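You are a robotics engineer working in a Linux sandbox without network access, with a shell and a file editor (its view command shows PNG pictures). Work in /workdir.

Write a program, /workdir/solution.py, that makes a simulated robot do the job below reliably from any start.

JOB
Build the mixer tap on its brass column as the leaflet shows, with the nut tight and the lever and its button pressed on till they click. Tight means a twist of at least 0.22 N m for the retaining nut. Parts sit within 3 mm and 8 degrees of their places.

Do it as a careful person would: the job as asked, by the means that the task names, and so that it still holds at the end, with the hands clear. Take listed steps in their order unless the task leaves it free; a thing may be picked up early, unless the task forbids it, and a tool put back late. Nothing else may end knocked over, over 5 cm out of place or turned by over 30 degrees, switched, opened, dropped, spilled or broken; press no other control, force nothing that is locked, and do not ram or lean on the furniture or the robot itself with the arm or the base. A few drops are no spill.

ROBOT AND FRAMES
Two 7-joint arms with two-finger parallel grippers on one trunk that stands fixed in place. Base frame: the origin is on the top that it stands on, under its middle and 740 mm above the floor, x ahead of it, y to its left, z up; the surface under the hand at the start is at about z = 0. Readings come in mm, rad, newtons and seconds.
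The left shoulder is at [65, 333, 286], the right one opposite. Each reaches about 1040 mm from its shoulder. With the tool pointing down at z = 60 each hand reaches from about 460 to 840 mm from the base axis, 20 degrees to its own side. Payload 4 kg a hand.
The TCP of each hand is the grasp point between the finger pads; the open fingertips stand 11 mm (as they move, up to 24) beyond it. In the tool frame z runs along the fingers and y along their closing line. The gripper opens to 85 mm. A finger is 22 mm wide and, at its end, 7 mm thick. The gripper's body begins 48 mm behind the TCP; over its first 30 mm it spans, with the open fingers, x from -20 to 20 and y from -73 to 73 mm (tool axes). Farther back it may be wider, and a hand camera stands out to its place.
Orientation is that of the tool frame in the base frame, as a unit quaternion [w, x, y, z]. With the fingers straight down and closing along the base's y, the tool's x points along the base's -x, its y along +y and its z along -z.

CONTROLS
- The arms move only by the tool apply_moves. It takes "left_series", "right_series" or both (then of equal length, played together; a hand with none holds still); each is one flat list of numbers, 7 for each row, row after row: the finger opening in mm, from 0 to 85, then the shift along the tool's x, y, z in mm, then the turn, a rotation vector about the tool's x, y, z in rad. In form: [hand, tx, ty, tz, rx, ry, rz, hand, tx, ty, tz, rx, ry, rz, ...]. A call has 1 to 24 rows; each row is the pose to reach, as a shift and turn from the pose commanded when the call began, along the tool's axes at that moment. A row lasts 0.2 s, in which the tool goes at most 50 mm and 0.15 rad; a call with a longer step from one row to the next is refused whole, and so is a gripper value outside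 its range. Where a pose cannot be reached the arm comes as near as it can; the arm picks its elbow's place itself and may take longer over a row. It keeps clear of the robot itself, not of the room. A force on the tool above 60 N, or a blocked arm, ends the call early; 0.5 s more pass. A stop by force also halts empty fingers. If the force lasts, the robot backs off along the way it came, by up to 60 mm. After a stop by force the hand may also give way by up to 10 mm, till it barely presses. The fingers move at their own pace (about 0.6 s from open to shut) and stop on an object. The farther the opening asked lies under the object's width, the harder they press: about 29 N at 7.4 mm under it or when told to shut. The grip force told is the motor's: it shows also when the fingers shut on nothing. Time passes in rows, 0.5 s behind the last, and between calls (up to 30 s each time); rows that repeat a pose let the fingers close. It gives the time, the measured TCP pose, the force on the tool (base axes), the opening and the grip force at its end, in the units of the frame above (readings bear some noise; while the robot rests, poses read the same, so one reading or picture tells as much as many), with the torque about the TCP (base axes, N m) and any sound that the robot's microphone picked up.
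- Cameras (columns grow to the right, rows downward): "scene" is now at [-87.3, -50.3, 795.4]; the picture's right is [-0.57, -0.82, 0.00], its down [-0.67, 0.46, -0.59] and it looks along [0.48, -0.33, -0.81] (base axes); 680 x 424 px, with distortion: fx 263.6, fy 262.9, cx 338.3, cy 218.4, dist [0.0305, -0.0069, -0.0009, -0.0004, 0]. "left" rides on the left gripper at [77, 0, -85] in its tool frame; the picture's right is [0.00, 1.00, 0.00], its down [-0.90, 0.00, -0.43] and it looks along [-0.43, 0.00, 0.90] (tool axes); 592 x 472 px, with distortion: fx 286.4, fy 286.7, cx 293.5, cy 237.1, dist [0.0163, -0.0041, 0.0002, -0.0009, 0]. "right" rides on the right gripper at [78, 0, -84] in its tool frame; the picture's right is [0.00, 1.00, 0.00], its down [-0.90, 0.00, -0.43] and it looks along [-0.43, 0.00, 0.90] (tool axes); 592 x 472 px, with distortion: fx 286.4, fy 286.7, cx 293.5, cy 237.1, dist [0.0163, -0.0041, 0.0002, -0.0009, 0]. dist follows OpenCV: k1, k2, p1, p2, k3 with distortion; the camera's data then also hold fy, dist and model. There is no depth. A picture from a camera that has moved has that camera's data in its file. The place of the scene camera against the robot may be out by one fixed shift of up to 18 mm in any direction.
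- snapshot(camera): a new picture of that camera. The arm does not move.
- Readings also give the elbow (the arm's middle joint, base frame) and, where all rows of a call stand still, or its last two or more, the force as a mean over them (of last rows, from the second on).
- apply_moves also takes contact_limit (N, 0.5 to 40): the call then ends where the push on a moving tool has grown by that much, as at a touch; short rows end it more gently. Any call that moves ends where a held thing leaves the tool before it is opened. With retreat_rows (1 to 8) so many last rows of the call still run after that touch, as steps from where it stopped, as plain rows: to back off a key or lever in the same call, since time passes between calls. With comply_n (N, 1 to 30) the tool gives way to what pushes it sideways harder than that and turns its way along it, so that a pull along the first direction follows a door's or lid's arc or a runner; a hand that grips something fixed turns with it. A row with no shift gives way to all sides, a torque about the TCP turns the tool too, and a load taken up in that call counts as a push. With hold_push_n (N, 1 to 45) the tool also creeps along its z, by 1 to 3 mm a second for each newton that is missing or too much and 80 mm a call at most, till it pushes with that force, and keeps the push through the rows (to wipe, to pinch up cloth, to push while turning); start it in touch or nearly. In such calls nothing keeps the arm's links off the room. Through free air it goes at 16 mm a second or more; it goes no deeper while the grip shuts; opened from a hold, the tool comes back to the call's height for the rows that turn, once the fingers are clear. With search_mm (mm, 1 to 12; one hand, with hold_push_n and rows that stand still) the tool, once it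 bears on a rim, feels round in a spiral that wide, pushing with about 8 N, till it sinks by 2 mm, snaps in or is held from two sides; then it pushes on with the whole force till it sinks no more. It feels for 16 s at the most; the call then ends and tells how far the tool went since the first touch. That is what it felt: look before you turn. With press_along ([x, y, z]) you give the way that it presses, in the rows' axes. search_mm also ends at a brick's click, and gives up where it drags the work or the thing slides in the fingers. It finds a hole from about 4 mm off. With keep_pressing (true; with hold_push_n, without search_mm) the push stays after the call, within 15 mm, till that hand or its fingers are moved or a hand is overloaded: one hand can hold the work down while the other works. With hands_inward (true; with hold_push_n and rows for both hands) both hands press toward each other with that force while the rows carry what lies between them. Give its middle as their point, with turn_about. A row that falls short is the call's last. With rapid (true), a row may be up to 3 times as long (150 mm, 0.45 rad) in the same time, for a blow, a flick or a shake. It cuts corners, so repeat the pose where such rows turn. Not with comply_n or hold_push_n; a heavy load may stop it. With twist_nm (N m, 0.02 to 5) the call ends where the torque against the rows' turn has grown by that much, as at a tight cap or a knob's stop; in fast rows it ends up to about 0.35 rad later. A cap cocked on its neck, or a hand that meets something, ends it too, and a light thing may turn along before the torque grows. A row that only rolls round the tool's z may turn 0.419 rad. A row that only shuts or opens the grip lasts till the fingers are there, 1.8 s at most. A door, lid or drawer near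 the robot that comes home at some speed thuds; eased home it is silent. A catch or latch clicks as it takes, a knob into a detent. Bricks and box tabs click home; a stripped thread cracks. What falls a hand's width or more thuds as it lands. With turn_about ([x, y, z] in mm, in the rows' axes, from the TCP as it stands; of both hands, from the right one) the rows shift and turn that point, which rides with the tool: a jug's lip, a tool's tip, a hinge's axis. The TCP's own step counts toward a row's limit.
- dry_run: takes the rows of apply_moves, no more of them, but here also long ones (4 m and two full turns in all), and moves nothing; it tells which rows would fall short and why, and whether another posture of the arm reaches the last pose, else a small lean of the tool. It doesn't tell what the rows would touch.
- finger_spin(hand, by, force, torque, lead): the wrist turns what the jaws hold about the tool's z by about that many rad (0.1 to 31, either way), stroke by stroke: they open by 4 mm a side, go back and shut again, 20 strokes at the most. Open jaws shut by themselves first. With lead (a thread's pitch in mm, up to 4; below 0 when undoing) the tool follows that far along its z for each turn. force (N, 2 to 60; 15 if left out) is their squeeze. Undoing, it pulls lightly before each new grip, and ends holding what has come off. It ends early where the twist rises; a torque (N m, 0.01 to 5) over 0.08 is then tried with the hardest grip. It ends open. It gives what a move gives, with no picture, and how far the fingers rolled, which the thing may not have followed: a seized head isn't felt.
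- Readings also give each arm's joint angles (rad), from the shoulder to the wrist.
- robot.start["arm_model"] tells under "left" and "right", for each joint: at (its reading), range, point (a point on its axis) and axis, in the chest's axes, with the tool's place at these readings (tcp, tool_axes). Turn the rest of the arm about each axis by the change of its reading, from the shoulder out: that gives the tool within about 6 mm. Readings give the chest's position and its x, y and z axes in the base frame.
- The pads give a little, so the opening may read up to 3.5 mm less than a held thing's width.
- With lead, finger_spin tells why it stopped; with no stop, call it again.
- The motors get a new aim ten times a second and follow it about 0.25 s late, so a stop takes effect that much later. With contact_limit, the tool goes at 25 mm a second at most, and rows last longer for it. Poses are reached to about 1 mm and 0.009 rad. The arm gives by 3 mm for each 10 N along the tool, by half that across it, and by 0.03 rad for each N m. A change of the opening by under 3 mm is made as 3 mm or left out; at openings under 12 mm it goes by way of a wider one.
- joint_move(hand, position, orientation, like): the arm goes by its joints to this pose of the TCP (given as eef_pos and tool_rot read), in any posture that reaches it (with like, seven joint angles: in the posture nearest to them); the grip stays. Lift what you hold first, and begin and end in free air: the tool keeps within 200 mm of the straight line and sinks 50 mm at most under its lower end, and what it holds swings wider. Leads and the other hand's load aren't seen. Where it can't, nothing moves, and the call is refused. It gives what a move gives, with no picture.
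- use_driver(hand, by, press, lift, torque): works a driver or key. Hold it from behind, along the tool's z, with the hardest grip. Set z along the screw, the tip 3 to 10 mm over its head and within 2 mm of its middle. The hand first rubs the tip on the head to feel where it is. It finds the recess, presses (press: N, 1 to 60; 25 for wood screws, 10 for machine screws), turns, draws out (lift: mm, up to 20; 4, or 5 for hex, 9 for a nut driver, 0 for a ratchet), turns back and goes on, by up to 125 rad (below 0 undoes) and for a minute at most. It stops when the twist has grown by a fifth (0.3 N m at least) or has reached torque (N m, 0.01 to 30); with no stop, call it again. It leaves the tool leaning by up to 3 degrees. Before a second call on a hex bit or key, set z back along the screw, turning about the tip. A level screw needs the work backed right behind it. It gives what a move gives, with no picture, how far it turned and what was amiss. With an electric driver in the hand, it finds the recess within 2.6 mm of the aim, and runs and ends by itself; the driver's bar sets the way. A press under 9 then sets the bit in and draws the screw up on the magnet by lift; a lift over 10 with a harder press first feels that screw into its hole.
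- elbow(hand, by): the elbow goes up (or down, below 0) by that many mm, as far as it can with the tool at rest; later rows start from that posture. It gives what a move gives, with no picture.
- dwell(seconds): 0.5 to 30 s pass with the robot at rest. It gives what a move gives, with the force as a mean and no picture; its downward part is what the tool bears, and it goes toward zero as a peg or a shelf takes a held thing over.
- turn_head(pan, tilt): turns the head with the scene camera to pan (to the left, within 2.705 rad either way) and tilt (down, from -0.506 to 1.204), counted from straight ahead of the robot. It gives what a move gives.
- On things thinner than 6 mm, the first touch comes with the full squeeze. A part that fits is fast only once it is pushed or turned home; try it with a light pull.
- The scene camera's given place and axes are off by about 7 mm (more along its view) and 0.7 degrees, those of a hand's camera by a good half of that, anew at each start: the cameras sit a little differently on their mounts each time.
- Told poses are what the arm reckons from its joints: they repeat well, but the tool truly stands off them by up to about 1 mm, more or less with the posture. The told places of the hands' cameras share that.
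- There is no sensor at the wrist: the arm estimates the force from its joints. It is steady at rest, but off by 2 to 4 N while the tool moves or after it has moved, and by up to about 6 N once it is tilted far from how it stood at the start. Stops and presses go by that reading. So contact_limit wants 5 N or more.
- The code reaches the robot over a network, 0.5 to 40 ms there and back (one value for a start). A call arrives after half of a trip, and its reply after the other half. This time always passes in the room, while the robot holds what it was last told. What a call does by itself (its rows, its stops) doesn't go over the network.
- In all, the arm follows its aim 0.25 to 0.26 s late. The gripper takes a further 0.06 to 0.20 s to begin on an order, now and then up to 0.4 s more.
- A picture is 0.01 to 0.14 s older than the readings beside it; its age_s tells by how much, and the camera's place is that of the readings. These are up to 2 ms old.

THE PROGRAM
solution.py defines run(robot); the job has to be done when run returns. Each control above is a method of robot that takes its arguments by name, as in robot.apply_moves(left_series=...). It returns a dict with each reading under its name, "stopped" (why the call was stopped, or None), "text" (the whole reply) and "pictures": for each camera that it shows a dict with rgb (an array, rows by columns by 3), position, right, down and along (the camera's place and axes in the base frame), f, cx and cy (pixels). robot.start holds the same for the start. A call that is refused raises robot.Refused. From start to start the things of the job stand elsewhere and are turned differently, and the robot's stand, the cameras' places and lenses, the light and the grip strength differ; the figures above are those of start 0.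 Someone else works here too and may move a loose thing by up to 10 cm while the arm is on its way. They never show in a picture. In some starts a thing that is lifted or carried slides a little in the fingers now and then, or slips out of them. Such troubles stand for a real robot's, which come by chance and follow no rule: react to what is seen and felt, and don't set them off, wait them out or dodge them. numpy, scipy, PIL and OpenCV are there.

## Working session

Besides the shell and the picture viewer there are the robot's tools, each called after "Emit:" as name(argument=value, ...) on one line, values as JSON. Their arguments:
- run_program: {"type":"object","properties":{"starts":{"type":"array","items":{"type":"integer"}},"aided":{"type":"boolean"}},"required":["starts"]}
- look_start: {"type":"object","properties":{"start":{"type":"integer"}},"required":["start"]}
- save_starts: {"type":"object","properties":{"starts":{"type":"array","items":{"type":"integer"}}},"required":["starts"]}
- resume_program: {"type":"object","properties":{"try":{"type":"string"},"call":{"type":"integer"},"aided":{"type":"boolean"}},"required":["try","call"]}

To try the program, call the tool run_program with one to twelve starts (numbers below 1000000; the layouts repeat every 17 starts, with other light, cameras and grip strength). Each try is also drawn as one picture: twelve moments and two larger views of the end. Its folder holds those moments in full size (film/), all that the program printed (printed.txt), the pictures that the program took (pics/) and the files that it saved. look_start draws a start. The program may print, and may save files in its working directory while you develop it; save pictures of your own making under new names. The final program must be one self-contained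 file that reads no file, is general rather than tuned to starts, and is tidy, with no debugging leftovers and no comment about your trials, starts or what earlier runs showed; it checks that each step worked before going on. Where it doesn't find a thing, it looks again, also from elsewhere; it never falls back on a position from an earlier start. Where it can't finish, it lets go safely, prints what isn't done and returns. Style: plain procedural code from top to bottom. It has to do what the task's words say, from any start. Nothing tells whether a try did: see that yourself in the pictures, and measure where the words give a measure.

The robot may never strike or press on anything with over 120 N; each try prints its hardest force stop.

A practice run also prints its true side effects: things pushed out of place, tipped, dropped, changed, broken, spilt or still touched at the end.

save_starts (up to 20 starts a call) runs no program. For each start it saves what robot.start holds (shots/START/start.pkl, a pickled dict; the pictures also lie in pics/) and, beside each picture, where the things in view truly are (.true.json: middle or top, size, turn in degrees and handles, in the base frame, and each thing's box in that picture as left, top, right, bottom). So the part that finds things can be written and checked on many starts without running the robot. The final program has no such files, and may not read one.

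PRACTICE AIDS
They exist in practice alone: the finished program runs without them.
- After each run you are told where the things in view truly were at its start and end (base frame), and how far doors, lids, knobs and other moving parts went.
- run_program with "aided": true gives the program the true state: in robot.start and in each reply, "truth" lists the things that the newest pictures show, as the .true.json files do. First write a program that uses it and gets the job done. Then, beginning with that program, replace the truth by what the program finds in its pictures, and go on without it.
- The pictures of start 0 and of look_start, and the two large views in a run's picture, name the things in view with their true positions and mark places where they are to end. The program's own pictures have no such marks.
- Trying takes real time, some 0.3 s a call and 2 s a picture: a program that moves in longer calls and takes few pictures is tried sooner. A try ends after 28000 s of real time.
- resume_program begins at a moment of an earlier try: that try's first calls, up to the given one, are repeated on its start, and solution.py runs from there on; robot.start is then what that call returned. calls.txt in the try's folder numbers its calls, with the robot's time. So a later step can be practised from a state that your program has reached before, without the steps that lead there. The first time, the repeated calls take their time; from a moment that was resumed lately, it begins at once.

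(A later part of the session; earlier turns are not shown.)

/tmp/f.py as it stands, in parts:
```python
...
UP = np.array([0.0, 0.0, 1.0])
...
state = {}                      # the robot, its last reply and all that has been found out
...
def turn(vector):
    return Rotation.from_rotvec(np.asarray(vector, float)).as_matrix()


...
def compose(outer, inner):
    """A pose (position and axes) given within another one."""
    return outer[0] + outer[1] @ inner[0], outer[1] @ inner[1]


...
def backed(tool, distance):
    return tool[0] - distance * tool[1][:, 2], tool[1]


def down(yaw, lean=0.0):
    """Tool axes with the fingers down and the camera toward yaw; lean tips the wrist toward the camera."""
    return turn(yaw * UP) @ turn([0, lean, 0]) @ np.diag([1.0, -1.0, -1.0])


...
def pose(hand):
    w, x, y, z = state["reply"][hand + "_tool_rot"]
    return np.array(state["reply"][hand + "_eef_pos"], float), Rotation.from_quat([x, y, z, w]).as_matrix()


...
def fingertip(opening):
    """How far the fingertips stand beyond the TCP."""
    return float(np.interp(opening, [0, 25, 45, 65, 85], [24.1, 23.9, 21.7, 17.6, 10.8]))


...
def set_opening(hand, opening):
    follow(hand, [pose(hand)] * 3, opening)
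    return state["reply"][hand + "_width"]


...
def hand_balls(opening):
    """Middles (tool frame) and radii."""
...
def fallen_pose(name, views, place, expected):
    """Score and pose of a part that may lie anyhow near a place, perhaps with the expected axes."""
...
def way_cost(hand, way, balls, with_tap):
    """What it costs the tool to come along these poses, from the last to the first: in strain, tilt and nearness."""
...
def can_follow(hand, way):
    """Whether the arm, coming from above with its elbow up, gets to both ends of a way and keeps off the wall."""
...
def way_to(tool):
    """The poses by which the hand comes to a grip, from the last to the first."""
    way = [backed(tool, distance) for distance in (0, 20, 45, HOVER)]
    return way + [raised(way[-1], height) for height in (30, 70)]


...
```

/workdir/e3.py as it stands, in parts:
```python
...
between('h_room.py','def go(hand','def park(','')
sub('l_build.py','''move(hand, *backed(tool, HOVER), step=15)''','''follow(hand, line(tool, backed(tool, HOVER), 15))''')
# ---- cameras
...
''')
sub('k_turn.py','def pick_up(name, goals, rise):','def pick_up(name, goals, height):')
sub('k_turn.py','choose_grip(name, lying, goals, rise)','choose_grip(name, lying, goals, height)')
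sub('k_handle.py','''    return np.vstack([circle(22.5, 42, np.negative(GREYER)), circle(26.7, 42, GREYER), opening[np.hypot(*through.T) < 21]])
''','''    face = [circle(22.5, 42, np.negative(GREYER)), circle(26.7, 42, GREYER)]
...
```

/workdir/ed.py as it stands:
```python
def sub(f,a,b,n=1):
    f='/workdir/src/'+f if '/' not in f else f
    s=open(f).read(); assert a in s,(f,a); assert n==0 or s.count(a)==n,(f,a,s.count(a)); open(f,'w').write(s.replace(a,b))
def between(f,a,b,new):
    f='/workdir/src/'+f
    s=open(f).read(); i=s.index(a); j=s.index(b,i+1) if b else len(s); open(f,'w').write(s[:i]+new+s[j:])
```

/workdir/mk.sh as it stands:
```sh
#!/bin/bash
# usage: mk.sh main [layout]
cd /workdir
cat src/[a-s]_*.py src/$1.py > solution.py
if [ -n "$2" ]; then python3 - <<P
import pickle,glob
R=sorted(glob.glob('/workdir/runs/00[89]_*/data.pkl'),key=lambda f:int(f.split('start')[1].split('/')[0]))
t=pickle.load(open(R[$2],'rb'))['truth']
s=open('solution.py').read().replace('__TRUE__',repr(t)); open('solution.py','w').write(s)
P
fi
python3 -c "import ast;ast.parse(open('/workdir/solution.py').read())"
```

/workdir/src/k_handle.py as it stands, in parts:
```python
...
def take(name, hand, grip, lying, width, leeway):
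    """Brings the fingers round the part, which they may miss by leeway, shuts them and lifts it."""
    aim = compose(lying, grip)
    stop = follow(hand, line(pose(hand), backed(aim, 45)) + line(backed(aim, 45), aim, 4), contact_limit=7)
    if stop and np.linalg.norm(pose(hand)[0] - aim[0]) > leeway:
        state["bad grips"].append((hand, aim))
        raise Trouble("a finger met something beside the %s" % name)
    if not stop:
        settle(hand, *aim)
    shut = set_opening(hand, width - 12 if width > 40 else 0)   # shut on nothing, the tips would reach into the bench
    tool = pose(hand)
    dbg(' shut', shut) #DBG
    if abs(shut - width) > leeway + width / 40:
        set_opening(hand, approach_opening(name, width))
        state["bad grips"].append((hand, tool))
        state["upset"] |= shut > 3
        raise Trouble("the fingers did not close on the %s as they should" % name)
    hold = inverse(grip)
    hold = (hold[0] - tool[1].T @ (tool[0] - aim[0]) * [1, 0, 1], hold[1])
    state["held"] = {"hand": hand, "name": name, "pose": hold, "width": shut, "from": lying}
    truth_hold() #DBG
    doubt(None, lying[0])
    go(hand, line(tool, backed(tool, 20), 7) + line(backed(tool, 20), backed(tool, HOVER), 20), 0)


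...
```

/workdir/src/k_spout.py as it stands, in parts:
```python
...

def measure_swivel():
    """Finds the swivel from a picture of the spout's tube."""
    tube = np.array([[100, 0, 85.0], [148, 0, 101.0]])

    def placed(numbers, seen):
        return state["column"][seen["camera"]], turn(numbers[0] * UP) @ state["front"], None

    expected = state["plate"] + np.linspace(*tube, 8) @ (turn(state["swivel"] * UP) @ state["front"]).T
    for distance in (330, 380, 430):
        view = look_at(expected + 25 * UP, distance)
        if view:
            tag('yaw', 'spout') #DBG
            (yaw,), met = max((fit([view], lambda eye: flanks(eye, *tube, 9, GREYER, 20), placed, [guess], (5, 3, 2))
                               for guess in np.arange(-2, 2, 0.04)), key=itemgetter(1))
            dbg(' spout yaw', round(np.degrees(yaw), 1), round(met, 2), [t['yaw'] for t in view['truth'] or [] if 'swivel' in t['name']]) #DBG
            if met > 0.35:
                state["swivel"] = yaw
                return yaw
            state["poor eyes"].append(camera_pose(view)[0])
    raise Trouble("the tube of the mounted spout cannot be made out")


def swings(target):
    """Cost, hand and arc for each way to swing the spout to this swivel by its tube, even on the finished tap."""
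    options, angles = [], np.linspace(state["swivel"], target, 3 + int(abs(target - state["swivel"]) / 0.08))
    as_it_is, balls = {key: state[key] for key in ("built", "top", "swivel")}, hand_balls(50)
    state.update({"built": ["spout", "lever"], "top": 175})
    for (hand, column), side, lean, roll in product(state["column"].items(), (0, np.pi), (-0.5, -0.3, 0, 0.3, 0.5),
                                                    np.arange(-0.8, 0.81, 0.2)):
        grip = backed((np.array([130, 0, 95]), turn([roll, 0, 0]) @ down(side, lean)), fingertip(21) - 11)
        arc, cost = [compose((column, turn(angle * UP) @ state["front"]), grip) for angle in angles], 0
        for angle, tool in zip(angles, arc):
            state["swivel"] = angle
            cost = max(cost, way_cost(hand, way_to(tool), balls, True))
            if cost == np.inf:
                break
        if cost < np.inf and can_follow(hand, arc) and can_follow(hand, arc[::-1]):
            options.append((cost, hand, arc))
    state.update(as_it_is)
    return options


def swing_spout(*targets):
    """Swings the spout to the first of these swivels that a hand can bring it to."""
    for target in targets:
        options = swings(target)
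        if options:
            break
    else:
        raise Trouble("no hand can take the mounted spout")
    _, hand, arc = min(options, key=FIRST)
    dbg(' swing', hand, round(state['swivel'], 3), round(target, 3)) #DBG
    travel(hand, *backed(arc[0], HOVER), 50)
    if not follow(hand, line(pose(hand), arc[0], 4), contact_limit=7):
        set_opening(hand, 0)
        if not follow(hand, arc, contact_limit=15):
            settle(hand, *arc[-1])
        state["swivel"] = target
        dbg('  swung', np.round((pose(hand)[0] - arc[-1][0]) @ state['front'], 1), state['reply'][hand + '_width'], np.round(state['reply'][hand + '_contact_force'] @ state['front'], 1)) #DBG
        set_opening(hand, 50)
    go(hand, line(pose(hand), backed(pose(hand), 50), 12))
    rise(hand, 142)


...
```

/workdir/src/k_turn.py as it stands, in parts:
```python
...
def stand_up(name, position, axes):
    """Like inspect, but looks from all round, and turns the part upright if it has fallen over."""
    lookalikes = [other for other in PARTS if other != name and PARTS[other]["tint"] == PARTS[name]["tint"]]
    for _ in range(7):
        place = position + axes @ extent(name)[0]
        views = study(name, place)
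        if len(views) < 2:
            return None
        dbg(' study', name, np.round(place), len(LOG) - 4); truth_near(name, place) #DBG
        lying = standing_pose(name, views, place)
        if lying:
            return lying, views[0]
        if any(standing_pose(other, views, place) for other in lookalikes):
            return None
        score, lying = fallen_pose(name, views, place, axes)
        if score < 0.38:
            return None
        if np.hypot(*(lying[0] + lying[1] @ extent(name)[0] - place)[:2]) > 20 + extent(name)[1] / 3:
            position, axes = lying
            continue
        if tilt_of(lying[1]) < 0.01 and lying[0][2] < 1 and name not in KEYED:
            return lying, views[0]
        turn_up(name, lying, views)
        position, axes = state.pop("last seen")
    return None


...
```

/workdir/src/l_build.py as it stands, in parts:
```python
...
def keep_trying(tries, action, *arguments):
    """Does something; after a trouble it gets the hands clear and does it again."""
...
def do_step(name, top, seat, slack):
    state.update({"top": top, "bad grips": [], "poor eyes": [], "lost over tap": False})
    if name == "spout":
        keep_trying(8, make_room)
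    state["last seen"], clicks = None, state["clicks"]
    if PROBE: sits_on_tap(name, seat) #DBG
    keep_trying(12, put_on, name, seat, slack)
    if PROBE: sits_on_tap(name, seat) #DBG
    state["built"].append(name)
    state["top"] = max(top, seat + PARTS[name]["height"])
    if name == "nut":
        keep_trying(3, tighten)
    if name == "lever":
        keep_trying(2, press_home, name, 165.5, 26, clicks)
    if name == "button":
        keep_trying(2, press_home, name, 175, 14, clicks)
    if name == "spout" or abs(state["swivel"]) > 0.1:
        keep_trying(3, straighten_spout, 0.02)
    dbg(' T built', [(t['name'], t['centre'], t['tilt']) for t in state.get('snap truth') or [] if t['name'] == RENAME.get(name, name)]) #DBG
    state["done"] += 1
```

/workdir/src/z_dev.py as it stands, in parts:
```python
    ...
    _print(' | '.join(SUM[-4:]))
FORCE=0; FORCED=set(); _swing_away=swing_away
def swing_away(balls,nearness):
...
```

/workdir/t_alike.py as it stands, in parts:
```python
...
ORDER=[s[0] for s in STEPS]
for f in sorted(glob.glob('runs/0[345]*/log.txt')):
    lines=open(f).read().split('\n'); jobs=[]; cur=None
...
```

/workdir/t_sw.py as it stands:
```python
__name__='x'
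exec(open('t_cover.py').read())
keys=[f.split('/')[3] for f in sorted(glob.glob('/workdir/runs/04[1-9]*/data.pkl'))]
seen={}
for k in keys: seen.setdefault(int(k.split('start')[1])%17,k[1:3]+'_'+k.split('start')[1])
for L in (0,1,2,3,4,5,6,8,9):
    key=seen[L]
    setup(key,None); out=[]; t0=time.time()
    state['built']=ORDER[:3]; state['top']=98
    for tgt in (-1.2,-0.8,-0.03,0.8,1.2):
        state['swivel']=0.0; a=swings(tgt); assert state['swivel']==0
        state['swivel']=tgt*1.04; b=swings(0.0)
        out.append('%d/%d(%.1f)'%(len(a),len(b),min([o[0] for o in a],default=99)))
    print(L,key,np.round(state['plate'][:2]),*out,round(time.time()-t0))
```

```bash
cd /workdir; export OMP_NUM_THREADS=1; python - <<'E'
from ed import *
sub('k_turn.py','''        if score < 0.38:
            return None
''','''        rivals = [other for other in lookalikes if other not in state["built"] and score < 0.55]
        if score < 0.38 or any(fallen_pose(other, views, place, axes)[0] > score + 0.08 for other in rivals):
            return None
''',1)
E
sed -i "s#runs/0\[345\]\*/log.txt#runs/05*/log.txt#" t_alike.py; timeout 500 python t_alike.py; sed -i 's/^FORCE=0;/FORCE=0.3;/' src/z_dev.py; ./mk.sh z_dev
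```

```text
054_start6001 dome 0.4 TRUE lever 0 35 {'lever': 0.78} 12
054_start6001 dome 0.41 TRUE dome 180 23 {'lever': 0.27} 13
054_start6001 dome 0.68 TRUE dome 90 12 {'lever': 0.5} 13
```

Emit:
run_program(starts=[7000,7001,7002,7003,7004,7005,7006], aided=true)

```text
start 7000: the program ran to its end; ended at 1319 s after 681 calls; force stops 0; side effects: none; picture: runs/055_start7000/film.png
truly, at the start (base frame, mm): foot ring middle [239.0, -397.0, 6.0], turned -170.0 degrees; glide ring middle [280.0, 29.0, 4.0], turned 129.0 degrees; swivel spout middle [235.0, -156.0, 28.0], turned -87.0 degrees; glide ring middle [265.0, -487.0, 4.0], turned -180.0 degrees; mixer cartridge middle [309.0, -303.0, 35.0], turned -43.0 degrees; limiter ring middle [240.0, -269.0, 5.0], turned 11.0 degrees; cover dome middle [449.0, -644.0, 22.0], turned 122.0 degrees; retaining nut middle [180.0, -614.0, 15.0], turned -126.0 degrees; tap lever middle [481.0, -417.0, 17.0], turned -3.0 degrees; cover button middle [275.0, -584.0, 8.0], turned 53.0 degrees; spout rest middle [395.0, -162.0, 23.0], turned 0.0 degrees; filter cartridge middle [285.0, 135.0, 48.0], turned 25.0 degrees; filter cartridge middle [355.0, 205.0, 48.0], turned 50.0 degrees
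truly, at the end (base frame, mm): foot ring middle [385.0, -435.0, 26.0], turned -131.0 degrees; glide ring middle [385.0, -435.0, 87.0], turned 17.0 degrees; swivel spout middle [311.0, -436.0, 78.0], turned -89.0 degrees; glide ring middle [386.0, -434.0, 36.0], turned 154.0 degrees; mixer cartridge middle [384.0, -435.0, 117.0], turned -89.0 degrees; limiter ring middle [386.0, -435.0, 126.0], turned -12.0 degrees; cover dome middle [385.0, -435.0, 112.0], turned 145.0 degrees; tap lever middle [349.0, -436.0, 153.0], turned -89.0 degrees; cover button middle [386.0, -435.0, 166.0], turned 76.0 degrees; filter housing middle [395.0, 397.0, 93.0], turned -90.0 degrees; stained cartridge middle [395.0, 397.0, 82.0], turned -10.0 degrees; filter housing middle [395.0, 492.0, 93.0], turned -90.0 degrees; stained cartridge middle [395.0, 492.0, 82.0], turned -10.0 degrees; filter cartridge middle [355.0, 205.0, 48.0], turned 50.0 degrees; filter cartridge middle [255.0, 225.0, 48.0], turned 0.0 degrees; filter housing middle [395.0, 587.0, 93.0], turned -90.0 degrees
Trying again, since the right arm was stopped on its way: stopped in r | Trying again, since a finger met something beside the cartridge. | Trying again, since a finger met something beside the cartridge. | The tap is built.

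start 7001: the program ran to its end; ended at 838 s after 448 calls; force stops 0; side effects: none; picture: runs/055_start7001/film.png
truly, at the start (base frame, mm): foot ring middle [154.0, -558.0, 6.0], turned -124.0 degrees; glide ring middle [161.0, -251.0, 4.0], turned 88.0 degrees; swivel spout middle [330.0, -172.0, 32.0], turned 32.0 degrees; glide ring middle [421.0, -983.0, 4.0], turned -86.0 degrees; mixer cartridge middle [321.0, -427.0, 35.0], turned 99.0 degrees; limiter ring middle [236.0, -524.0, 5.0], turned -4.0 degrees; cover dome middle [189.0, -732.0, 22.0], turned 156.0 degrees; retaining nut middle [304.0, -776.0, 15.0], turned 7.0 degrees; tap lever middle [445.0, -780.0, 17.0], turned 3.0 degrees; cover button middle [300.0, -695.0, 8.0], turned 60.0 degrees; filter cartridge middle [285.0, 35.0, 48.0], turned 25.0 degrees; filter cartridge middle [355.0, 105.0, 48.0], turned 50.0 degrees; filter cartridge middle [255.0, 125.0, 48.0], turned 0.0 degrees; spout rest middle [377.0, -276.0, 23.0], turned -27.0 degrees
truly, at the end (base frame, mm): foot ring middle [385.0, -535.0, 26.0], turned -139.0 degrees; glide ring middle [386.0, -535.0, 36.0], turned 18.0 degrees; swivel spout middle [312.0, -534.0, 78.0], turned -91.0 degrees; glide ring middle [385.0, -535.0, 87.0], turned 2.0 degrees; mixer cartridge middle [383.0, -534.0, 117.0], turned -90.0 degrees; cover dome middle [385.0, -535.0, 112.0], turned -158.0 degrees; tap lever middle [348.0, -535.0, 153.0], turned -89.0 degrees; cover button middle [385.0, -534.0, 166.0], turned 83.0 degrees; filter housing middle [395.0, 297.0, 93.0], turned -90.0 degrees; filter housing middle [395.0, 392.0, 93.0], turned -90.0 degrees; stained cartridge middle [395.0, 297.0, 82.0], turned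 -10.0 degrees; filter base middle [395.0, 365.0, 85.0], turned -90.0 degrees; spout rest middle [377.0, -276.0, 23.0], turned -27.0 degrees; filter cartridge middle [355.0, 105.0, 48.0], turned 50.0 degrees; filter cartridge middle [255.0, 125.0, 48.0], turned 0.0 degrees; filter cartridge middle [285.0, 35.0, 48.0], turned 25.0 degrees
The tap is built.

start 7002: the program ran to its end; ended at 1007 s after 541 calls; force stops 0; side effects: none; picture: runs/055_start7002/film.png
truly, at the start (base frame, mm): foot ring middle [214.0, -435.0, 6.0], turned -168.0 degrees; glide ring middle [140.0, -175.0, 4.0], turned -19.0 degrees; swivel spout middle [358.0, 13.0, 28.0], turned -1.0 degrees; glide ring middle [222.0, -593.0, 4.0], turned 35.0 degrees; mixer cartridge middle [221.0, -704.0, 35.0], turned 121.0 degrees; limiter ring middle [263.0, -221.0, 5.0], turned -86.0 degrees; cover dome middle [419.0, -604.0, 22.0], turned 12.0 degrees; retaining nut middle [336.0, -548.0, 15.0], turned 160.0 degrees; tap lever middle [287.0, -334.0, 17.0], turned 106.0 degrees; cover button middle [319.0, -801.0, 8.0], turned 44.0 degrees; spout rest middle [417.0, -100.0, 23.0], turned 10.0 degrees; leaflet middle [615.0, -430.0, 133.0], turned -91.0 degrees; filter cartridge middle [285.0, 185.0, 48.0], turned 25.0 degrees
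truly, at the end (base frame, mm): foot ring middle [385.0, -386.0, 26.0], turned -93.0 degrees; glide ring middle [385.0, -386.0, 36.0], turned -47.0 degrees; swivel spout middle [311.0, -387.0, 78.0], turned -89.0 degrees; cover dome middle [385.0, -385.0, 112.0], turned 35.0 degrees; tap lever middle [349.0, -384.0, 153.0], turned -91.0 degrees; cover button middle [386.0, -385.0, 166.0], turned -48.0 degrees; filter housing middle [395.0, 447.0, 93.0], turned -90.0 degrees; stained cartridge middle [395.0, 447.0, 82.0], turned -10.0 degrees; filter cartridge middle [355.0, 255.0, 48.0], turned 50.0 degrees; filter housing middle [395.0, 542.0, 93.0], turned -90.0 degrees; filter cartridge middle [255.0, 275.0, 48.0], turned 0.0 degrees; stained cartridge middle [395.0, 542.0, 82.0], turned -10.0 degrees; filter cartridge middle [285.0, 185.0, 48.0], turned 25.0 degrees; leaflet middle [615.0, -430.0, 133.0], turned -91.0 degrees; filter base middle [395.0, 515.0, 85.0], turned -90.0 degrees; filter housing middle [395.0, 637.0, 93.0], turned -90.0 degrees
Trying again, since that ring is not the foot ring. | Trying again, since that ring is not the foot ring. | Trying again, since the fingers did not close on the button as they sh | The tap is built.

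start 7003: the program ran to its end; ended at 1002 s after 544 calls; force stops 0; side effects: none; picture: runs/055_start7003/film.png
truly, at the start (base frame, mm): foot ring middle [192.0, 22.0, 6.0], turned -68.0 degrees; glide ring middle [283.0, 143.0, 4.0], turned 138.0 degrees; swivel spout middle [271.0, 356.0, 28.0], turned 36.0 degrees; glide ring middle [209.0, -134.0, 4.0], turned -163.0 degrees; mixer cartridge middle [183.0, -416.0, 35.0], turned -22.0 degrees; limiter ring middle [109.0, 224.0, 5.0], turned 101.0 degrees; cover dome middle [181.0, -255.0, 22.0], turned 172.0 degrees; retaining nut middle [359.0, -276.0, 15.0], turned 85.0 degrees; tap lever middle [409.0, -389.0, 17.0], turned -128.0 degrees; cover button middle [291.0, -171.0, 8.0], turned -61.0 degrees; leaflet middle [623.0, -39.0, 133.0], turned -90.0 degrees
truly, at the end (base frame, mm): foot ring middle [385.0, -36.0, 26.0], turned -96.0 degrees; glide ring middle [385.0, -36.0, 36.0], turned 130.0 degrees; swivel spout middle [311.0, -35.0, 78.0], turned -90.0 degrees; glide ring middle [385.0, -35.0, 87.0], turned -120.0 degrees; limiter ring middle [385.0, -36.0, 126.0], turned -146.0 degrees; cover dome middle [385.0, -35.0, 112.0], turned -53.0 degrees; tap lever middle [349.0, -35.0, 153.0], turned -90.0 degrees; cover button middle [385.0, -36.0, 166.0], turned -63.0 degrees; spout rest middle [395.0, 237.0, 23.0], turned 0.0 degrees; filter cartridge middle [285.0, 535.0, 48.0], turned 25.0 degrees; filter cartridge middle [355.0, 605.0, 48.0], turned 50.0 degrees; filter cartridge middle [255.0, 625.0, 48.0], turned 0.0 degrees; leaflet middle [623.0, -39.0, 133.0], turned -90.0 degrees
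Trying again, since that ring is not the foot ring. | Trying again, since that ring is not the foot ring. | The tap is built.

start 7004: the program ran to its end; ended at 1382 s after 754 calls; force stops 0; side effects: none; picture: runs/055_start7004/film.png
truly, at the start (base frame, mm): foot ring middle [283.0, -115.0, 6.0], turned 139.0 degrees; glide ring middle [156.0, -399.0, 4.0], turned -130.0 degrees; swivel spout middle [353.0, -198.0, 25.0], turned 74.0 degrees; glide ring middle [253.0, -441.0, 4.0], turned -71.0 degrees; mixer cartridge middle [533.0, -773.0, 35.0], turned 7.0 degrees; limiter ring middle [493.0, -98.0, 5.0], turned 160.0 degrees; cover dome middle [291.0, -746.0, 22.0], turned -31.0 degrees; retaining nut middle [325.0, -609.0, 15.0], turned 25.0 degrees; tap lever middle [282.0, -306.0, 17.0], turned -179.0 degrees; cover button middle [386.0, -538.0, 8.0], turned 96.0 degrees; spout rest middle [382.0, -153.0, 23.0], turned 4.0 degrees; leaflet middle [619.0, -385.0, 133.0], turned -90.0 degrees; filter cartridge middle [285.0, 185.0, 48.0], turned 25.0 degrees; filter cartridge middle [355.0, 255.0, 48.0], turned 50.0 degrees
truly, at the end (base frame, mm): foot ring middle [385.0, -386.0, 26.0], turned -14.0 degrees; swivel spout middle [311.0, -385.0, 78.0], turned -89.0 degrees; glide ring middle [386.0, -385.0, 36.0], turned 19.0 degrees; limiter ring middle [385.0, -385.0, 126.0], turned 145.0 degrees; cover dome middle [385.0, -384.0, 112.0], turned 83.0 degrees; tap lever middle [348.0, -385.0, 153.0], turned -90.0 degrees; cover button middle [385.0, -385.0, 166.0], turned -102.0 degrees; filter housing middle [395.0, 447.0, 93.0], turned -90.0 degrees; stained cartridge middle [395.0, 447.0, 82.0], turned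 -10.0 degrees; filter cartridge middle [355.0, 255.0, 48.0], turned 50.0 degrees; filter housing middle [395.0, 542.0, 93.0], turned -90.0 degrees; filter cartridge middle [255.0, 275.0, 48.0], turned 0.0 degrees; stained cartridge middle [395.0, 542.0, 82.0], turned -10.0 degrees; filter cartridge middle [285.0, 185.0, 48.0], turned 25.0 degrees; leaflet middle [619.0, -385.0, 133.0], turned -90.0 degrees; filter base middle [395.0, 515.0, 85.0], turned -90.0 degrees
Trying again, since the fingers did not close on the limiter ring as t | Trying again, since the spout does not point to the front. | Trying again, since the right arm was stopped on its way: stopped in r | The tap is built.

start 7005: the program ran to its end; ended at 877 s after 453 calls; force stops 0; side effects: none; picture: runs/055_start7005/film.png
truly, at the start (base frame, mm): foot ring middle [173.0, 206.0, 6.0], turned -77.0 degrees; glide ring middle [183.0, 355.0, 4.0], turned 84.0 degrees; swivel spout middle [163.0, 144.0, 28.0], turned 63.0 degrees; glide ring middle [374.0, -121.0, 4.0], turned -27.0 degrees; mixer cartridge middle [255.0, -192.0, 35.0], turned 142.0 degrees; limiter ring middle [-25.0, 363.0, 5.0], turned -24.0 degrees; cover dome middle [137.0, 20.0, 22.0], turned -13.0 degrees; retaining nut middle [258.0, 2.0, 15.0], turned 153.0 degrees; tap lever middle [215.0, -97.0, 17.0], turned -110.0 degrees; cover button middle [393.0, 4.0, 8.0], turned 38.0 degrees; leaflet middle [562.0, 103.0, 133.0], turned -92.0 degrees; spout rest middle [345.0, 388.0, 23.0], turned 0.0 degrees
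truly, at the end (base frame, mm): foot ring middle [335.0, 115.0, 26.0], turned -101.0 degrees; swivel spout middle [261.0, 115.0, 78.0], turned -90.0 degrees; glide ring middle [336.0, 115.0, 36.0], turned 12.0 degrees; cover dome middle [335.0, 115.0, 112.0], turned 79.0 degrees; tap lever middle [299.0, 115.0, 153.0], turned -90.0 degrees; cover button middle [335.0, 115.0, 166.0], turned -7.0 degrees; spout rest middle [345.0, 388.0, 23.0], turned 0.0 degrees; leaflet middle [562.0, 103.0, 133.0], turned -92.0 degrees
The tap is built.

start 7006: the program ran to its end; ended at 1052 s after 552 calls; force stops 0; side effects: none; picture: runs/055_start7006/film.png
truly, at the start (base frame, mm): foot ring middle [175.0, -144.0, 6.0], turned 112.0 degrees; glide ring middle [150.0, 23.0, 4.0], turned -18.0 degrees; swivel spout middle [308.0, 196.0, 28.0], turned 128.0 degrees; mixer cartridge middle [263.0, -313.0, 35.0], turned -83.0 degrees; limiter ring middle [472.0, 109.0, 5.0], turned 159.0 degrees; cover dome middle [429.0, -305.0, 22.0], turned -177.0 degrees; retaining nut middle [342.0, -320.0, 15.0], turned 29.0 degrees; tap lever middle [451.0, -425.0, 17.0], turned -47.0 degrees; cover button middle [248.0, -480.0, 8.0], turned -28.0 degrees; leaflet middle [624.0, -113.0, 133.0], turned -90.0 degrees; spout rest middle [315.0, 172.0, 23.0], turned 3.0 degrees
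truly, at the end (base frame, mm): foot ring middle [385.0, -135.0, 26.0], turned 87.0 degrees; glide ring middle [385.0, -135.0, 36.0], turned -87.0 degrees; swivel spout middle [311.0, -135.0, 78.0], turned -90.0 degrees; glide ring middle [385.0, -135.0, 87.0], turned -26.0 degrees; mixer cartridge middle [383.0, -135.0, 117.0], turned -89.0 degrees; limiter ring middle [385.0, -134.0, 126.0], turned 136.0 degrees; cover dome middle [385.0, -134.0, 112.0], turned -156.0 degrees; retaining nut middle [385.0, -135.0, 106.0], turned 28.0 degrees; tap lever middle [348.0, -135.0, 153.0], turned -90.0 degrees; cover button middle [385.0, -135.0, 166.0], turned 40.0 degrees; filter cartridge middle [285.0, 435.0, 48.0], turned 25.0 degrees; filter cartridge middle [355.0, 505.0, 48.0], turned 50.0 degrees; spout rest middle [311.0, 179.0, 23.0], turned 3.0 degrees; filter cartridge middle [255.0, 525.0, 48.0], turned 0.0 degrees; leaflet middle [624.0, -113.0, 133.0], turned -90.0 degrees; filter housing middle [395.0, 697.0, 93.0], turned -90.0 degrees
Trying again, since the fingers did not close on the glide ring as the | The tap is built.
```

```bash
cd /workdir; for s in 7000 7001 7002 7003 7004 7005 7006; do echo "#### $s"; grep -i "^==\|FORCED\|swi\|swu\|spout yaw\|Trying\|STOP" runs/055_start$s/log.txt | grep -v " T \|sank and" | cut -c1-130 | awk '/^==/{h=$0;next}{if(h){print h;h=""};print}'; done
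```

```text
#### 7000
== foot ring call 69 t 98.6 q3 1.62
Trying again, since that ring is not the foot ring.
Trying again, since that ring is not the foot ring.
== spout call 126 t 190.7 q3 0.618
 spout yaw -0.2 0.8 [-90.0]
== cartridge call 210 t 329.3 q3 0.913
FORCED swing
 swing right -0.003 1.2
  swung [ 0.4  0.1 -0.2] 22.0 [-7.6  8.5  0.3]
 spout yaw 66.8 0.68 [-23.0]
  STOP 242 apply_moves stopped in row 6 (right hand): the held thing left the tool; the commanded pose is now the measured one
Trying again, since the right arm was stopped on its way: stopped in row 6 (right hand): the held thing left the tool; the command
Trying again, since a finger met something beside the cartridge.
Trying again, since a finger met something beside the cartridge.
 spout yaw 66.9 0.65 [-23.0]
 swing right 1.167 0.0
  swung [0.  0.3 0.5] 21.5 [-2.6 10.9  9.8]
 spout yaw -1.5 0.62 [-91.0]
 swing right -0.026 0.018
  swung [0.1 0.1 0.3] 21.5 [2.2 9.7 1.9]
 spout yaw 0.0 0.55 [-89.0]
== nut call 442 t 793.7 q3 1.52
FORCED swing
 swing right 0.0 1.2
  swung [-0.3 -0.3  0. ] 21.5 [-9.5  5.4 -0.1]
 spout yaw 67.9 0.65 [-22.0]
 spout yaw 68.4 0.95 [-22.0]
 swing right 1.193 0.0
  swung [ 1.2 -0.5  0.4] 21.5 [2.1 9.5 1.8]
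 spout yaw 0.9 0.57 [-89.0]
== button call 634 t 1243.2 q3 0.595
 spout yaw 1.0 0.68 [-89.0]
#### 7001
== spout call 113 t 180.3 q3 1.052
 spout yaw 0.5 0.62 [-90.0]
== glide ring call 236 t 384.8 q3 1.192
FORCED swing
 swing right 0.009 -1.2
  swung [-0.5  1.  -0. ] 20.7 [0.8 7.8 1.6]
 spout yaw -68.1 0.47 [-158.0]
 spout yaw -67.8 0.57 [-158.0]
 swing right -1.182 0.0
  swung [-0.1  0.   0.4] 20.7 [ 2.2 -1.   3.8]
 spout yaw 0.2 0.57 [-90.0]
== button call 416 t 787.2 q3 0.201
 spout yaw -0.8 0.93 [-91.0]
#### 7002
== foot ring call 63 t 101.0 q3 1.874
Trying again, since that ring is not the foot ring.
Trying again, since that ring is not the foot ring.
== spout call 122 t 203.2 q3 0.806
 spout yaw -0.5 0.55 [-90.0]
== limiter ring call 316 t 631.0 q3 1.194
FORCED swing
 swing right -0.009 1.2
  swung [-0.4 -0.3 -0.1] 23.5 [-5.1  2.6  1.1]
 spout yaw 70.0 0.5 [-20.0]
 spout yaw 70.0 0.5 [-20.0]
 swing right 1.222 0.0
  swung [ 0.9 -0.7  0.5] 23.5 [1.3 5.4 2.9]
 spout yaw 0.6 0.62 [-89.0]
== button call 422 t 814.2 q3 0.429
FORCED swing
 swing right 0.011 -1.2
  swung [-1.1  0.4 -0.1] 26.0 [-4.6 -0.6  3.6]
 spout yaw -70.1 0.93 [-160.0]
Trying again, since the fingers did not close on the button as they should.
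 spout yaw -69.9 0.97 [-160.0]
 swing right -1.22 0.0
  swung [ 0.6  0.4 -0. ] 26.0 [ 0.2 -8.4  3.5]
 spout yaw -1.3 0.97 [-92.0]
 swing right -0.023 0.016
  swung [-0.3  0.3  0.1] 23.5 [-2.5  3.4  2.7]
 spout yaw 1.4 0.42 [-88.0]
 swing right 0.025 -0.001
  swung [ 0.2 -0.5  0.1] 23.5 [2.8 4.7 0.3]
 spout yaw 0.6 0.5 [-89.0]
 spout yaw 0.5 0.47 [-89.0]
#### 7003
== foot ring call 103 t 151.3 q3 1.319
Trying again, since that ring is not the foot ring.
Trying again, since that ring is not the foot ring.
== spout call 167 t 254.8 q3 0.293
 spout yaw 0.3 0.97 [-90.0]
== limiter ring call 320 t 601.6 q3 0.768
FORCED swing
 swing right 0.005 1.2
  swung [-0.3 -0.3  0.3] 20.9 [-1.7 -3.9 -1.8]
 spout yaw 69.6 0.5 [-21.0]
 spout yaw 68.9 0.5 [-21.0]
 swing right 1.202 0.0
  swung [-0.1  0.2 -0.3] 20.9 [-5.3 -0.4 -1.2]
 spout yaw -0.0 0.93 [-90.0]
== dome call 379 t 714.6 q3 0.63
FORCED swing
 swing left -0.001 -1.2
  swung [0.2 0.1 0.3] 20.9 [1.2 3.4 3.3]
 spout yaw -68.7 0.65 [-158.0]
 spout yaw -68.2 0.62 [-158.0]
 swing left -1.191 0.0
  swung [ 0.5 -0.3  0.2] 20.9 [ 5.7 -1.8  6.2]
 spout yaw -0.0 0.97 [-90.0]
== lever call 443 t 831.9 q3 0.995
FORCED swing
 swing left -0.0 -1.2
  swung [0.1 0.5 0.1] 20.9 [0.1 5.2 4.6]
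 spout yaw -69.0 0.68 [-159.0]
 spout yaw -68.9 0.5 [-159.0]
 swing left -1.203 0.0
  swung [0.1 0.  0.4] 20.9 [ 5.3 -1.3  4.2]
 spout yaw 0.1 0.93 [-90.0]
== button call 511 t 950.3 q3 1.189
 spout yaw -0.2 1.0 [-90.0]
#### 7004
== foot ring call 65 t 97.6 q3 1.742
Trying again, since that ring is not the foot ring.
Trying again, since that ring is not the foot ring.
== spout call 127 t 199.7 q3 0.714
 spout yaw 0.5 0.97 [-90.0]
== glide ring call 272 t 457.0 q3 1.869
FORCED swing
 swing right 0.008 -1.2
  swung [-0.3  0.7  0.3] 25.5 [-8.9 -4.3  0.1]
 spout yaw -69.3 0.8 [-159.0]
 spout yaw -69.6 0.82 [-159.0]
 swing right -1.214 0.0
  swung [0.8 0.1 0.2] 26.0 [  5.1 -10.8  -0.4]
 spout yaw 0.6 0.95 [-90.0]
== limiter ring call 377 t 728.2 q3 1.114
FORCED swing
 swing right 0.01 1.2
  swung [-0.2 -0.7 -0.1] 23.7 [-7.   4.4 -0.1]
 spout yaw 67.6 0.5 [-23.0]
Trying again, since the fingers did not close on the limiter ring as they should.
 spout yaw 68.0 0.5 [-22.0]
 swing right 1.187 0.0
  swung [ 1.1 -0.9  0.4] 23.7 [-0.4  9.1 -0.2]
 spout yaw -1.6 0.53 [-91.0]
 swing right -0.029 0.02
  swung [ 0.  0. -0.] 23.7 [5.8 9.1 0.4]
 spout yaw -0.4 0.68 [-90.0]
== dome call 460 t 864.0 q3 0.635
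FORCED swing
 swing right -0.007 -1.2
  swung [-1.1  0.9  0.1] 26.0 [-8.6 -1.   4.2]
 spout yaw -69.9 0.82 [-160.0]
 spout yaw -70.0 0.78 [-160.0]
 swing right -1.222 0.0
  swung [ 1.   0.9 -0. ] 26.0 [ 4.6 -8.5 -3.5]
 spout yaw 1.2 0.75 [-89.0]
 swing right 0.022 -0.015
  swung [ 0.1  0.3 -0.1] 23.7 [1.6 8.8 0.6]
 spout yaw -1.5 0.85 [-92.0]
 swing right -0.027 0.003
  swung [-0.2 -0.1  0.2] 23.7 [ 3.8 10.5  0.9]
 spout yaw -1.4 0.62 [-91.0]
 swing right -0.025 0.021
  swung [-0.4 -0.2  0.1] 23.9 [-1.1  9.7  1.2]
 spout yaw 2.7 0.82 [-87.0]
 swing right 0.047 -0.013
  swung [-0.2 -0.2  0.1] 23.7 [ 1.5 11.3 -0.3]
Trying again, since the spout does not point to the front.
 spout yaw -1.4 0.82 [-91.0]
 swing right -0.025 0.0
  swung [-0.1  0.2  0.3] 23.7 [ 4.3 10.1 -0.3]
 spout yaw -1.4 0.55 [-91.0]
 swing right -0.025 0.017
  swung [ 0.1  0.3 -0. ] 23.7 [2.4 9.6 1.3]
 spout yaw -0.4 0.5 [-90.0]
== button call 631 t 1166.6 q3 0.454
  STOP 644 apply_moves stopped in row 9 (right hand): the held thing left the tool; the commanded pose is now the measured one
Trying again, since the right arm was stopped on its way: stopped in row 9 (right hand): the held thing left the tool; the command
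 spout yaw 0.8 0.82 [-89.0]
#### 7005
== spout call 146 t 228.4 q3 0.3
 spout yaw -0.0 0.82 [-90.0]
== nut call 269 t 451.8 q3 0.353
FORCED swing
 swing right -0.001 -1.2
  swung [-0.5  0.7 -0. ] 20.8 [-0.4  7.7  4.8]
 spout yaw -68.9 0.68 [-159.0]
 spout yaw -68.9 0.65 [-159.0]
 swing left -1.202 0.0
  swung [-0.  0. -0.] 20.8 [ 2.4 -0.4 -0.5]
 spout yaw -0.2 0.65 [-90.0]
== button call 419 t 825.0 q3 0.735
 spout yaw -0.3 0.68 [-90.0]
#### 7006
== spout call 154 t 230.8 q3 0.337
 spout yaw -0.3 0.8 [-90.0]
== glide ring call 227 t 367.7 q3 1.478
Trying again, since the fingers did not close on the glide ring as they should.
== button call 509 t 978.1 q3 0.499
 spout yaw -0.5 0.8 [-90.0]
```

```bash
cd /workdir; export OMP_NUM_THREADS=1; for s in 7002 7004 7006; do echo "#### $s"; grep -B6 -A8 "did not close" runs/055_start$s/log.txt | cut -c1-150; done; sed -n '/== cartridge/,/== nut/p' runs/055_start7000/log.txt | cut -c1-170
```

```text
#### 7002
 spout yaw -70.1 0.93 [-160.0]
 inspect button [ 318. -801.    0.] ['0.96 [ 319. -801.]']
 plan right True 0.1 tilt 0.0 [-0.  0. 29.]
 hover [-0.3  0.1  0. ] 1.0
  T lying [-0.4 -0.1  0. ] tilt 0 0 
 shut 0.0
Trying again, since the fingers did not close on the button as they should.
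 inspect button [ 319. -801.    0.] []
 inspect button [ 318. -801.    0.] ['1.00 [ 333. -890.]']
 inspect button [ 333. -890.   -0.] ['0.99 [ 333. -889.]']
 plan right True 2.8 tilt 0.1 [ 0.  1. 30.]
 hover [-0.   0.2 -0. ] 1.0
  T lying [ 0.6  0.8 -0. ] tilt 0 0 
 shut 17.9
  T hold [ 0.5  1.  -0. ] tilt 0 0 
#### 7004
 spout yaw 67.6 0.5 [-23.0]
 inspect limiter ring [494. -98.   0.] ['0.99 [494. -98.]']
 plan right True 0.0 tilt 0.0 [-0. -0. 25.]
 hover [-0.2  0.1  0. ] 1.0
  T lying [0.9 0.2 0. ] tilt 0 0 
 shut 0.0
Trying again, since the fingers did not close on the limiter ring as they should.
 inspect limiter ring [494. -98.   0.] ['1.00 [ 460. -159.]']
 inspect limiter ring [ 460. -159.    0.] ['0.98 [ 459. -159.]']
 plan right True 0.0 tilt 0.0 [-0. -0. 25.]
 hover [-0.2  0.1  0. ] 0.99
  T lying [1.3 0.7 0. ] tilt 0 0 
 shut 33.3
  T hold [1.3 0.6 0. ] tilt 0 0 
  T hold [0.5 0.1 0.3] tilt 0 0 
#### 7006
 inspect glide ring [ 146. -432.    0.] ['0.70 [ 146. -432.]']
 plan right True 5.3 tilt 0.4 [ 1. -1. 24.]
 hover [ 0.1 -0.8  0. ] 0.64
 footness [-2.1 -1.8 -3.9 -4.6] -7.8
  T lying [ 1.  -0.6  0. ] tilt 0 0 
 shut 44.5
Trying again, since the fingers did not close on the glide ring as they should.
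 study glide ring [ 146. -432.    4.] 53
  T near [221.0, -371.0, 4.0] 0 -94.0
 poses [(0.15, 0.6), (0.07, 1.9), (0.15, 2.5)]
untwist right [ 1.2  0.1  1.3  1.8 -0.1  1.4  0.1]
 study glide ring [ 146. -432.    4.] 57
  T near [221.0, -371.0, 4.0] 0 -94.0
 poses [(0.18, 0.8), (0.08, 1.6), (0.18, 2.3)]
 study glide ring [ 221. -371.    4.] 61
== cartridge call 210 t 329.3 q3 0.913
 inspect cartridge [ 308. -299.   -0.] ['0.47 [ 310. -303.]']
FORCED swing
 swing right -0.003 1.2
  swung [ 0.4  0.1 -0.2] 22.0 [-7.6  8.5  0.3]
untwist right [-1.1  0.2 -1.3  1.7  0.2  1.4 -0.3]
 spout yaw 66.8 0.68 [-23.0]
 inspect cartridge [ 310. -303.   -0.] ['0.48 [ 311. -302.]']
 plan right True 1.6 tilt 0.1 [ 0.  1. 74.]
 hover [-1.3 -0.1 -0. ] 0.81
  T lying [ 0.  -0.3 -0. ] tilt 0 0 yaw -0
 shut 8.7
  T hold [-1.6 -0.5 -0. ] tilt 0 0 yaw -0
  STOP 242 apply_moves stopped in row 6 (right hand): the held thing left the tool; the commanded pose is now the measured one
  HEARD 242 thud
  SLID 242 apply_moves [-23.5 -56.1 145.3] tilt 90 z [-2.0, 41.0] w 0.0
Trying again, since the right arm was stopped on its way: stopped in row 6 (right hand): the held thing left the tool; the commanded pose is now the measured one.
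 known [(0.37, array([ 360., -299.])), (0.25, array([ 360., -289.])), (0.23, array([ 363., -303.])), (0.19, array([ 362., -300.]))]
 study cartridge [ 360. -299.   35.] 63
  T near [379.0, -294.0, 19.0] 90 -79.0
 standing cartridge [ 363. -298.    0.] 0.17
 poses [(0.53, 0.0), (0.77, 1.5), (0.48, 2.0)]
 turn cost 22.1 108 6
 turn right from 1.57 to 0.0 leans 0.39 1.18 [ 350. -715.    0.]
 turn hover 0.75 [-0.4 -0.1  1.4]
Trying again, since a finger met something beside the cartridge.
 known [(0.37, array([ 360., -299.])), (0.25, array([ 360., -289.])), (0.23, array([ 363., -303.])), (0.21, array([ 365., -304.])), (0.19, array([ 362., -300.])), (0.18, 
 study cartridge [ 360. -299.   35.] 68
  T near [379.0, -294.0, 19.0] 90 -79.0
 standing cartridge [ 362. -298.    0.] 0.12
 poses [(0.53, 0.0), (0.78, 1.6), (0.52, 1.9)]
 turn cost 33.1 108 5
 turn right from 1.57 to 0.0 leans 0.59 0.98 [ 250. -765.   -0.]
 turn hover 0.71 [0.1 0.  1.3]
Trying again, since a finger met something beside the cartridge.
 known [(0.37, array([ 360., -299.])), (0.25, array([ 360., -289.])), (0.23, array([ 363., -303.])), (0.21, array([ 365., -304.])), (0.19, array([ 362., -300.])), (0.18, 
 study cartridge [ 360. -299.   35.] 73
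  T near [379.0, -294.0, 19.0] 90 -79.0
 standing cartridge [ 362. -299.    0.] 0.14
 poses [(0.51, 0.0), (0.75, 1.5), (0.47, 1.9)]
 turn cost 37.1 108 4
 turn right from 1.57 to 1.57 leans 0.1 0.1 [ 232. -685.   18.]
 turn hover 0.79 [-0.   0.3  1.3]
 shut 34.5
  T hold [-35.6  -7.6  20.7] tilt 90 90 yaw -138
 study cartridge [ 250. -715.   18.] 78
  T near [250.0, -715.0, 19.0] 90 -150.0
 standing cartridge [ 241. -700.    0.] 0.12
 poses [(0.54, 0.1), (0.78, 1.5), (0.46, 1.9)]
 turn cost 13.3 168 5
 turn right from 1.57 to 0.0 leans 0.59 0.98 [ 250. -765.   -0.]
 turn hover 0.74 [-0.   0.1  1. ]
 shut 34.8
  T hold [-18.8  31.5  19.6] tilt 90 90 yaw -73
 study cartridge [ 250. -765.   35.] 83
  T near [251.0, -765.0, 35.0] 0 116.0
 standing cartridge [ 249. -766.    0.] 0.71
 plan right True 0.4 tilt 0.0 [ 0. -0. 73.]
 hover [-0.6  0.3 -0. ] 0.9
  T lying [-0.8  0.4  0.1] tilt 0 0 yaw -1
 shut 9.3
  T hold [-1.   0.7  0.1] tilt 0 0 yaw -1
  SLID 400 apply_moves [0.8 0.3 5.1] tilt 1 z [107.0, 178.0] w 8.7
  T hold [-0.5 -0.6  5.4] tilt 0 0 yaw -0
 lowered True 5.6
  feel [ 1.3 -1.6  0. ] None
 felt 5.6
  T hold [-1.   0.4  5.6] tilt 1 2 yaw -0
 spout yaw 66.9 0.65 [-23.0]
 swing right 1.167 0.0
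  swung [0.  0.3 0.5] 21.5 [-2.6 10.9  9.8]
 spout yaw -1.5 0.62 [-91.0]
 swing right -0.026 0.018
  swung [0.1 0.1 0.3] 21.5 [2.2 9.7 1.9]
 spout yaw 0.0 0.55 [-89.0]
 T built [('mixer cartridge', [384.0, -435.0, 117.0], 0)]
== nut call 442 t 793.7 q3 1.52
```

```bash
cd /workdir; export OMP_NUM_THREADS=1; python - <<'E'
from ed import *
sub('k_handle.py','''    shut = set_opening(hand, width - 12 if width > 40 else 0)   # shut on nothing, the tips would reach into the bench
    tool = pose(hand)
''','''    asked = width - 12 if width > 40 else 0     # shut on nothing, the tips would reach into the bench
    shut = set_opening(hand, asked)
    tool = pose(hand)
''',1)
sub('k_handle.py','state["upset"] |= shut > 3','state["upset"] |= shut > asked + 3',1)
sub('l_build.py','keep_trying(3, straighten_spout, 0.02)','keep_trying(3, straighten_spout, 0.05)',1)
s=open('src/k_spout.py').read()
a=s.index('def swings(target):'); b=s.index('def swing_spout(')
s=s[:a]+'''def swings(target):
    """Cost, hand and arc for each way to swing the spout to this swivel by its tube, even on the finished tap."""
    options, ends = [], (state["swivel"], target)
    angles = np.linspace(*ends, 3 + int(abs(ends[1] - ends[0]) / 0.08))
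    span = np.arange(min(*ends, -0.1), max(*ends, 0.1) + 0.04, 0.05)    # so all small swings come to the same grip
    as_it_is, balls = {key: state[key] for key in ("built", "top", "swivel")}, hand_balls(50)
    state.update({"built": ["spout", "lever"], "top": 175})
    for (hand, column), side, lean, roll in product(state["column"].items(), (0, np.pi), (-0.5, -0.3, 0, 0.3, 0.5),
                                                    np.arange(-0.8, 0.81, 0.2)):
        grip, cost = backed((np.array([130, 0, 95]), turn([roll, 0, 0]) @ down(side, lean)), fingertip(21) - 11), 0
        for angle in span:
            state["swivel"] = angle
            cost = max(cost, way_cost(hand, way_to(compose(spout_axes(column, angle), grip)), balls, True))
            if cost == np.inf:
                break
        arc = [compose(spout_axes(column, angle), grip) for angle in angles]
        if cost < np.inf and can_follow(hand, arc) and can_follow(hand, arc[::-1]):
            options.append((cost, hand, arc))
    state.update(as_it_is)
    return options


'''+s[b:]
s=s.replace('''def measure_swivel():''','''def spout_axes(column, swivel):
    return column, turn(swivel * UP) @ state["front"]


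def measure_swivel():''')
s=s.replace('''        return state["column"][seen["camera"]], turn(numbers[0] * UP) @ state["front"], None
''','''        return (*spout_axes(state["column"][seen["camera"]], numbers[0]), None)
''').replace('spout_axes','swivelled')
open('src/k_spout.py','w').write(s)
E
cat src/k_spout.py | head -60; python t_sw.py
```

```text
# ---------------------------------------------------------------- swinging the mounted spout
# Its swivel is the angle by which it is turned from the front.

def swivelled(column, swivel):
    return column, turn(swivel * UP) @ state["front"]


def measure_swivel():
    """Finds the swivel from a picture of the spout's tube."""
    tube = np.array([[100, 0, 85.0], [148, 0, 101.0]])

    def placed(numbers, seen):
        return (*swivelled(state["column"][seen["camera"]], numbers[0]), None)

    expected = state["plate"] + np.linspace(*tube, 8) @ (turn(state["swivel"] * UP) @ state["front"]).T
    for distance in (330, 380, 430):
        view = look_at(expected + 25 * UP, distance)
        if view:
            tag('yaw', 'spout') #DBG
            (yaw,), met = max((fit([view], lambda eye: flanks(eye, *tube, 9, GREYER, 20), placed, [guess], (5, 3, 2))
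                               for guess in np.arange(-2, 2, 0.04)), key=itemgetter(1))
            dbg(' spout yaw', round(np.degrees(yaw), 1), round(met, 2), [t['yaw'] for t in view['truth'] or [] if 'swivel' in t['name']]) #DBG
            if met > 0.35:
                state["swivel"] = yaw
                return yaw
            state["poor eyes"].append(camera_pose(view)[0])
    raise Trouble("the tube of the mounted spout cannot be made out")


def swings(target):
    """Cost, hand and arc for each way to swing the spout to this swivel by its tube, even on the finished tap."""
    options, ends = [], (state["swivel"], target)
    angles = np.linspace(*ends, 3 + int(abs(ends[1] - ends[0]) / 0.08))
    span = np.arange(min(*ends, -0.1), max(*ends, 0.1) + 0.04, 0.05)    # so all small swings come to the same grip
    as_it_is, balls = {key: state[key] for key in ("built", "top", "swivel")}, hand_balls(50)
    state.update({"built": ["spout", "lever"], "top": 175})
    for (hand, column), side, lean, roll in product(state["column"].items(), (0, np.pi), (-0.5, -0.3, 0, 0.3, 0.5),
                                                    np.arange(-0.8, 0.81, 0.2)):
        grip, cost = backed((np.array([130, 0, 95]), turn([roll, 0, 0]) @ down(side, lean)), fingertip(21) - 11), 0
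        for angle in span:
            state["swivel"] = angle
            cost = max(cost, way_cost(hand, way_to(compose(swivelled(column, angle), grip)), balls, True))
            if cost == np.inf:
                break
        arc = [compose(swivelled(column, angle), grip) for angle in angles]
        if cost < np.inf and can_follow(hand, arc) and can_follow(hand, arc[::-1]):
            options.append((cost, hand, arc))
    state.update(as_it_is)
    return options


def swing_spout(*targets):
    """Swings the spout to the first of these swivels that a hand can bring it to."""
    for target in targets:
        options = swings(target)
        if options:
            break
    else:
0 41_2006 [ 385. -385.] 0/0(99.0) 0/0(99.0) 8/8(4.0) 8/8(4.0) 8/8(4.0) 2
1 41_2007 [335. 116.] 9/9(4.4) 9/9(3.4) 27/27(2.0) 22/22(2.1) 19/19(2.1) 5
2 41_2008 [ 385. -134.] 31/31(1.7) 35/35(1.7) 44/44(1.7) 21/15(1.7) 13/13(1.7) 8
3 41_1006 [ 385. -485.] 1/1(2.6) 1/1(2.6) 20/20(2.2) 20/20(2.2) 20/20(2.2) 3
4 43_3013 [386. -37.] 32/32(1.3) 37/37(1.2) 54/54(0.9) 26/25(0.9) 20/20(0.9) 9
5 43_3014 [ 384. -435.] 0/0(99.0) 0/0(99.0) 14/14(3.0) 14/14(3.1) 14/14(3.2) 3
6 43_3015 [385.  65.] 19/19(1.1) 23/23(1.1) 52/52(0.7) 40/39(1.1) 32/30(1.3) 8
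8 43_3017 [ 385. -434.] 0/0(99.0) 0/0(99.0) 14/14(3.0) 14/14(3.1) 14/14(3.2) 3
9 43_3018 [ 385. -535.] 3/3(1.5) 7/6(1.5) 25/25(1.5) 25/25(1.5) 23/23(1.5) 4
```

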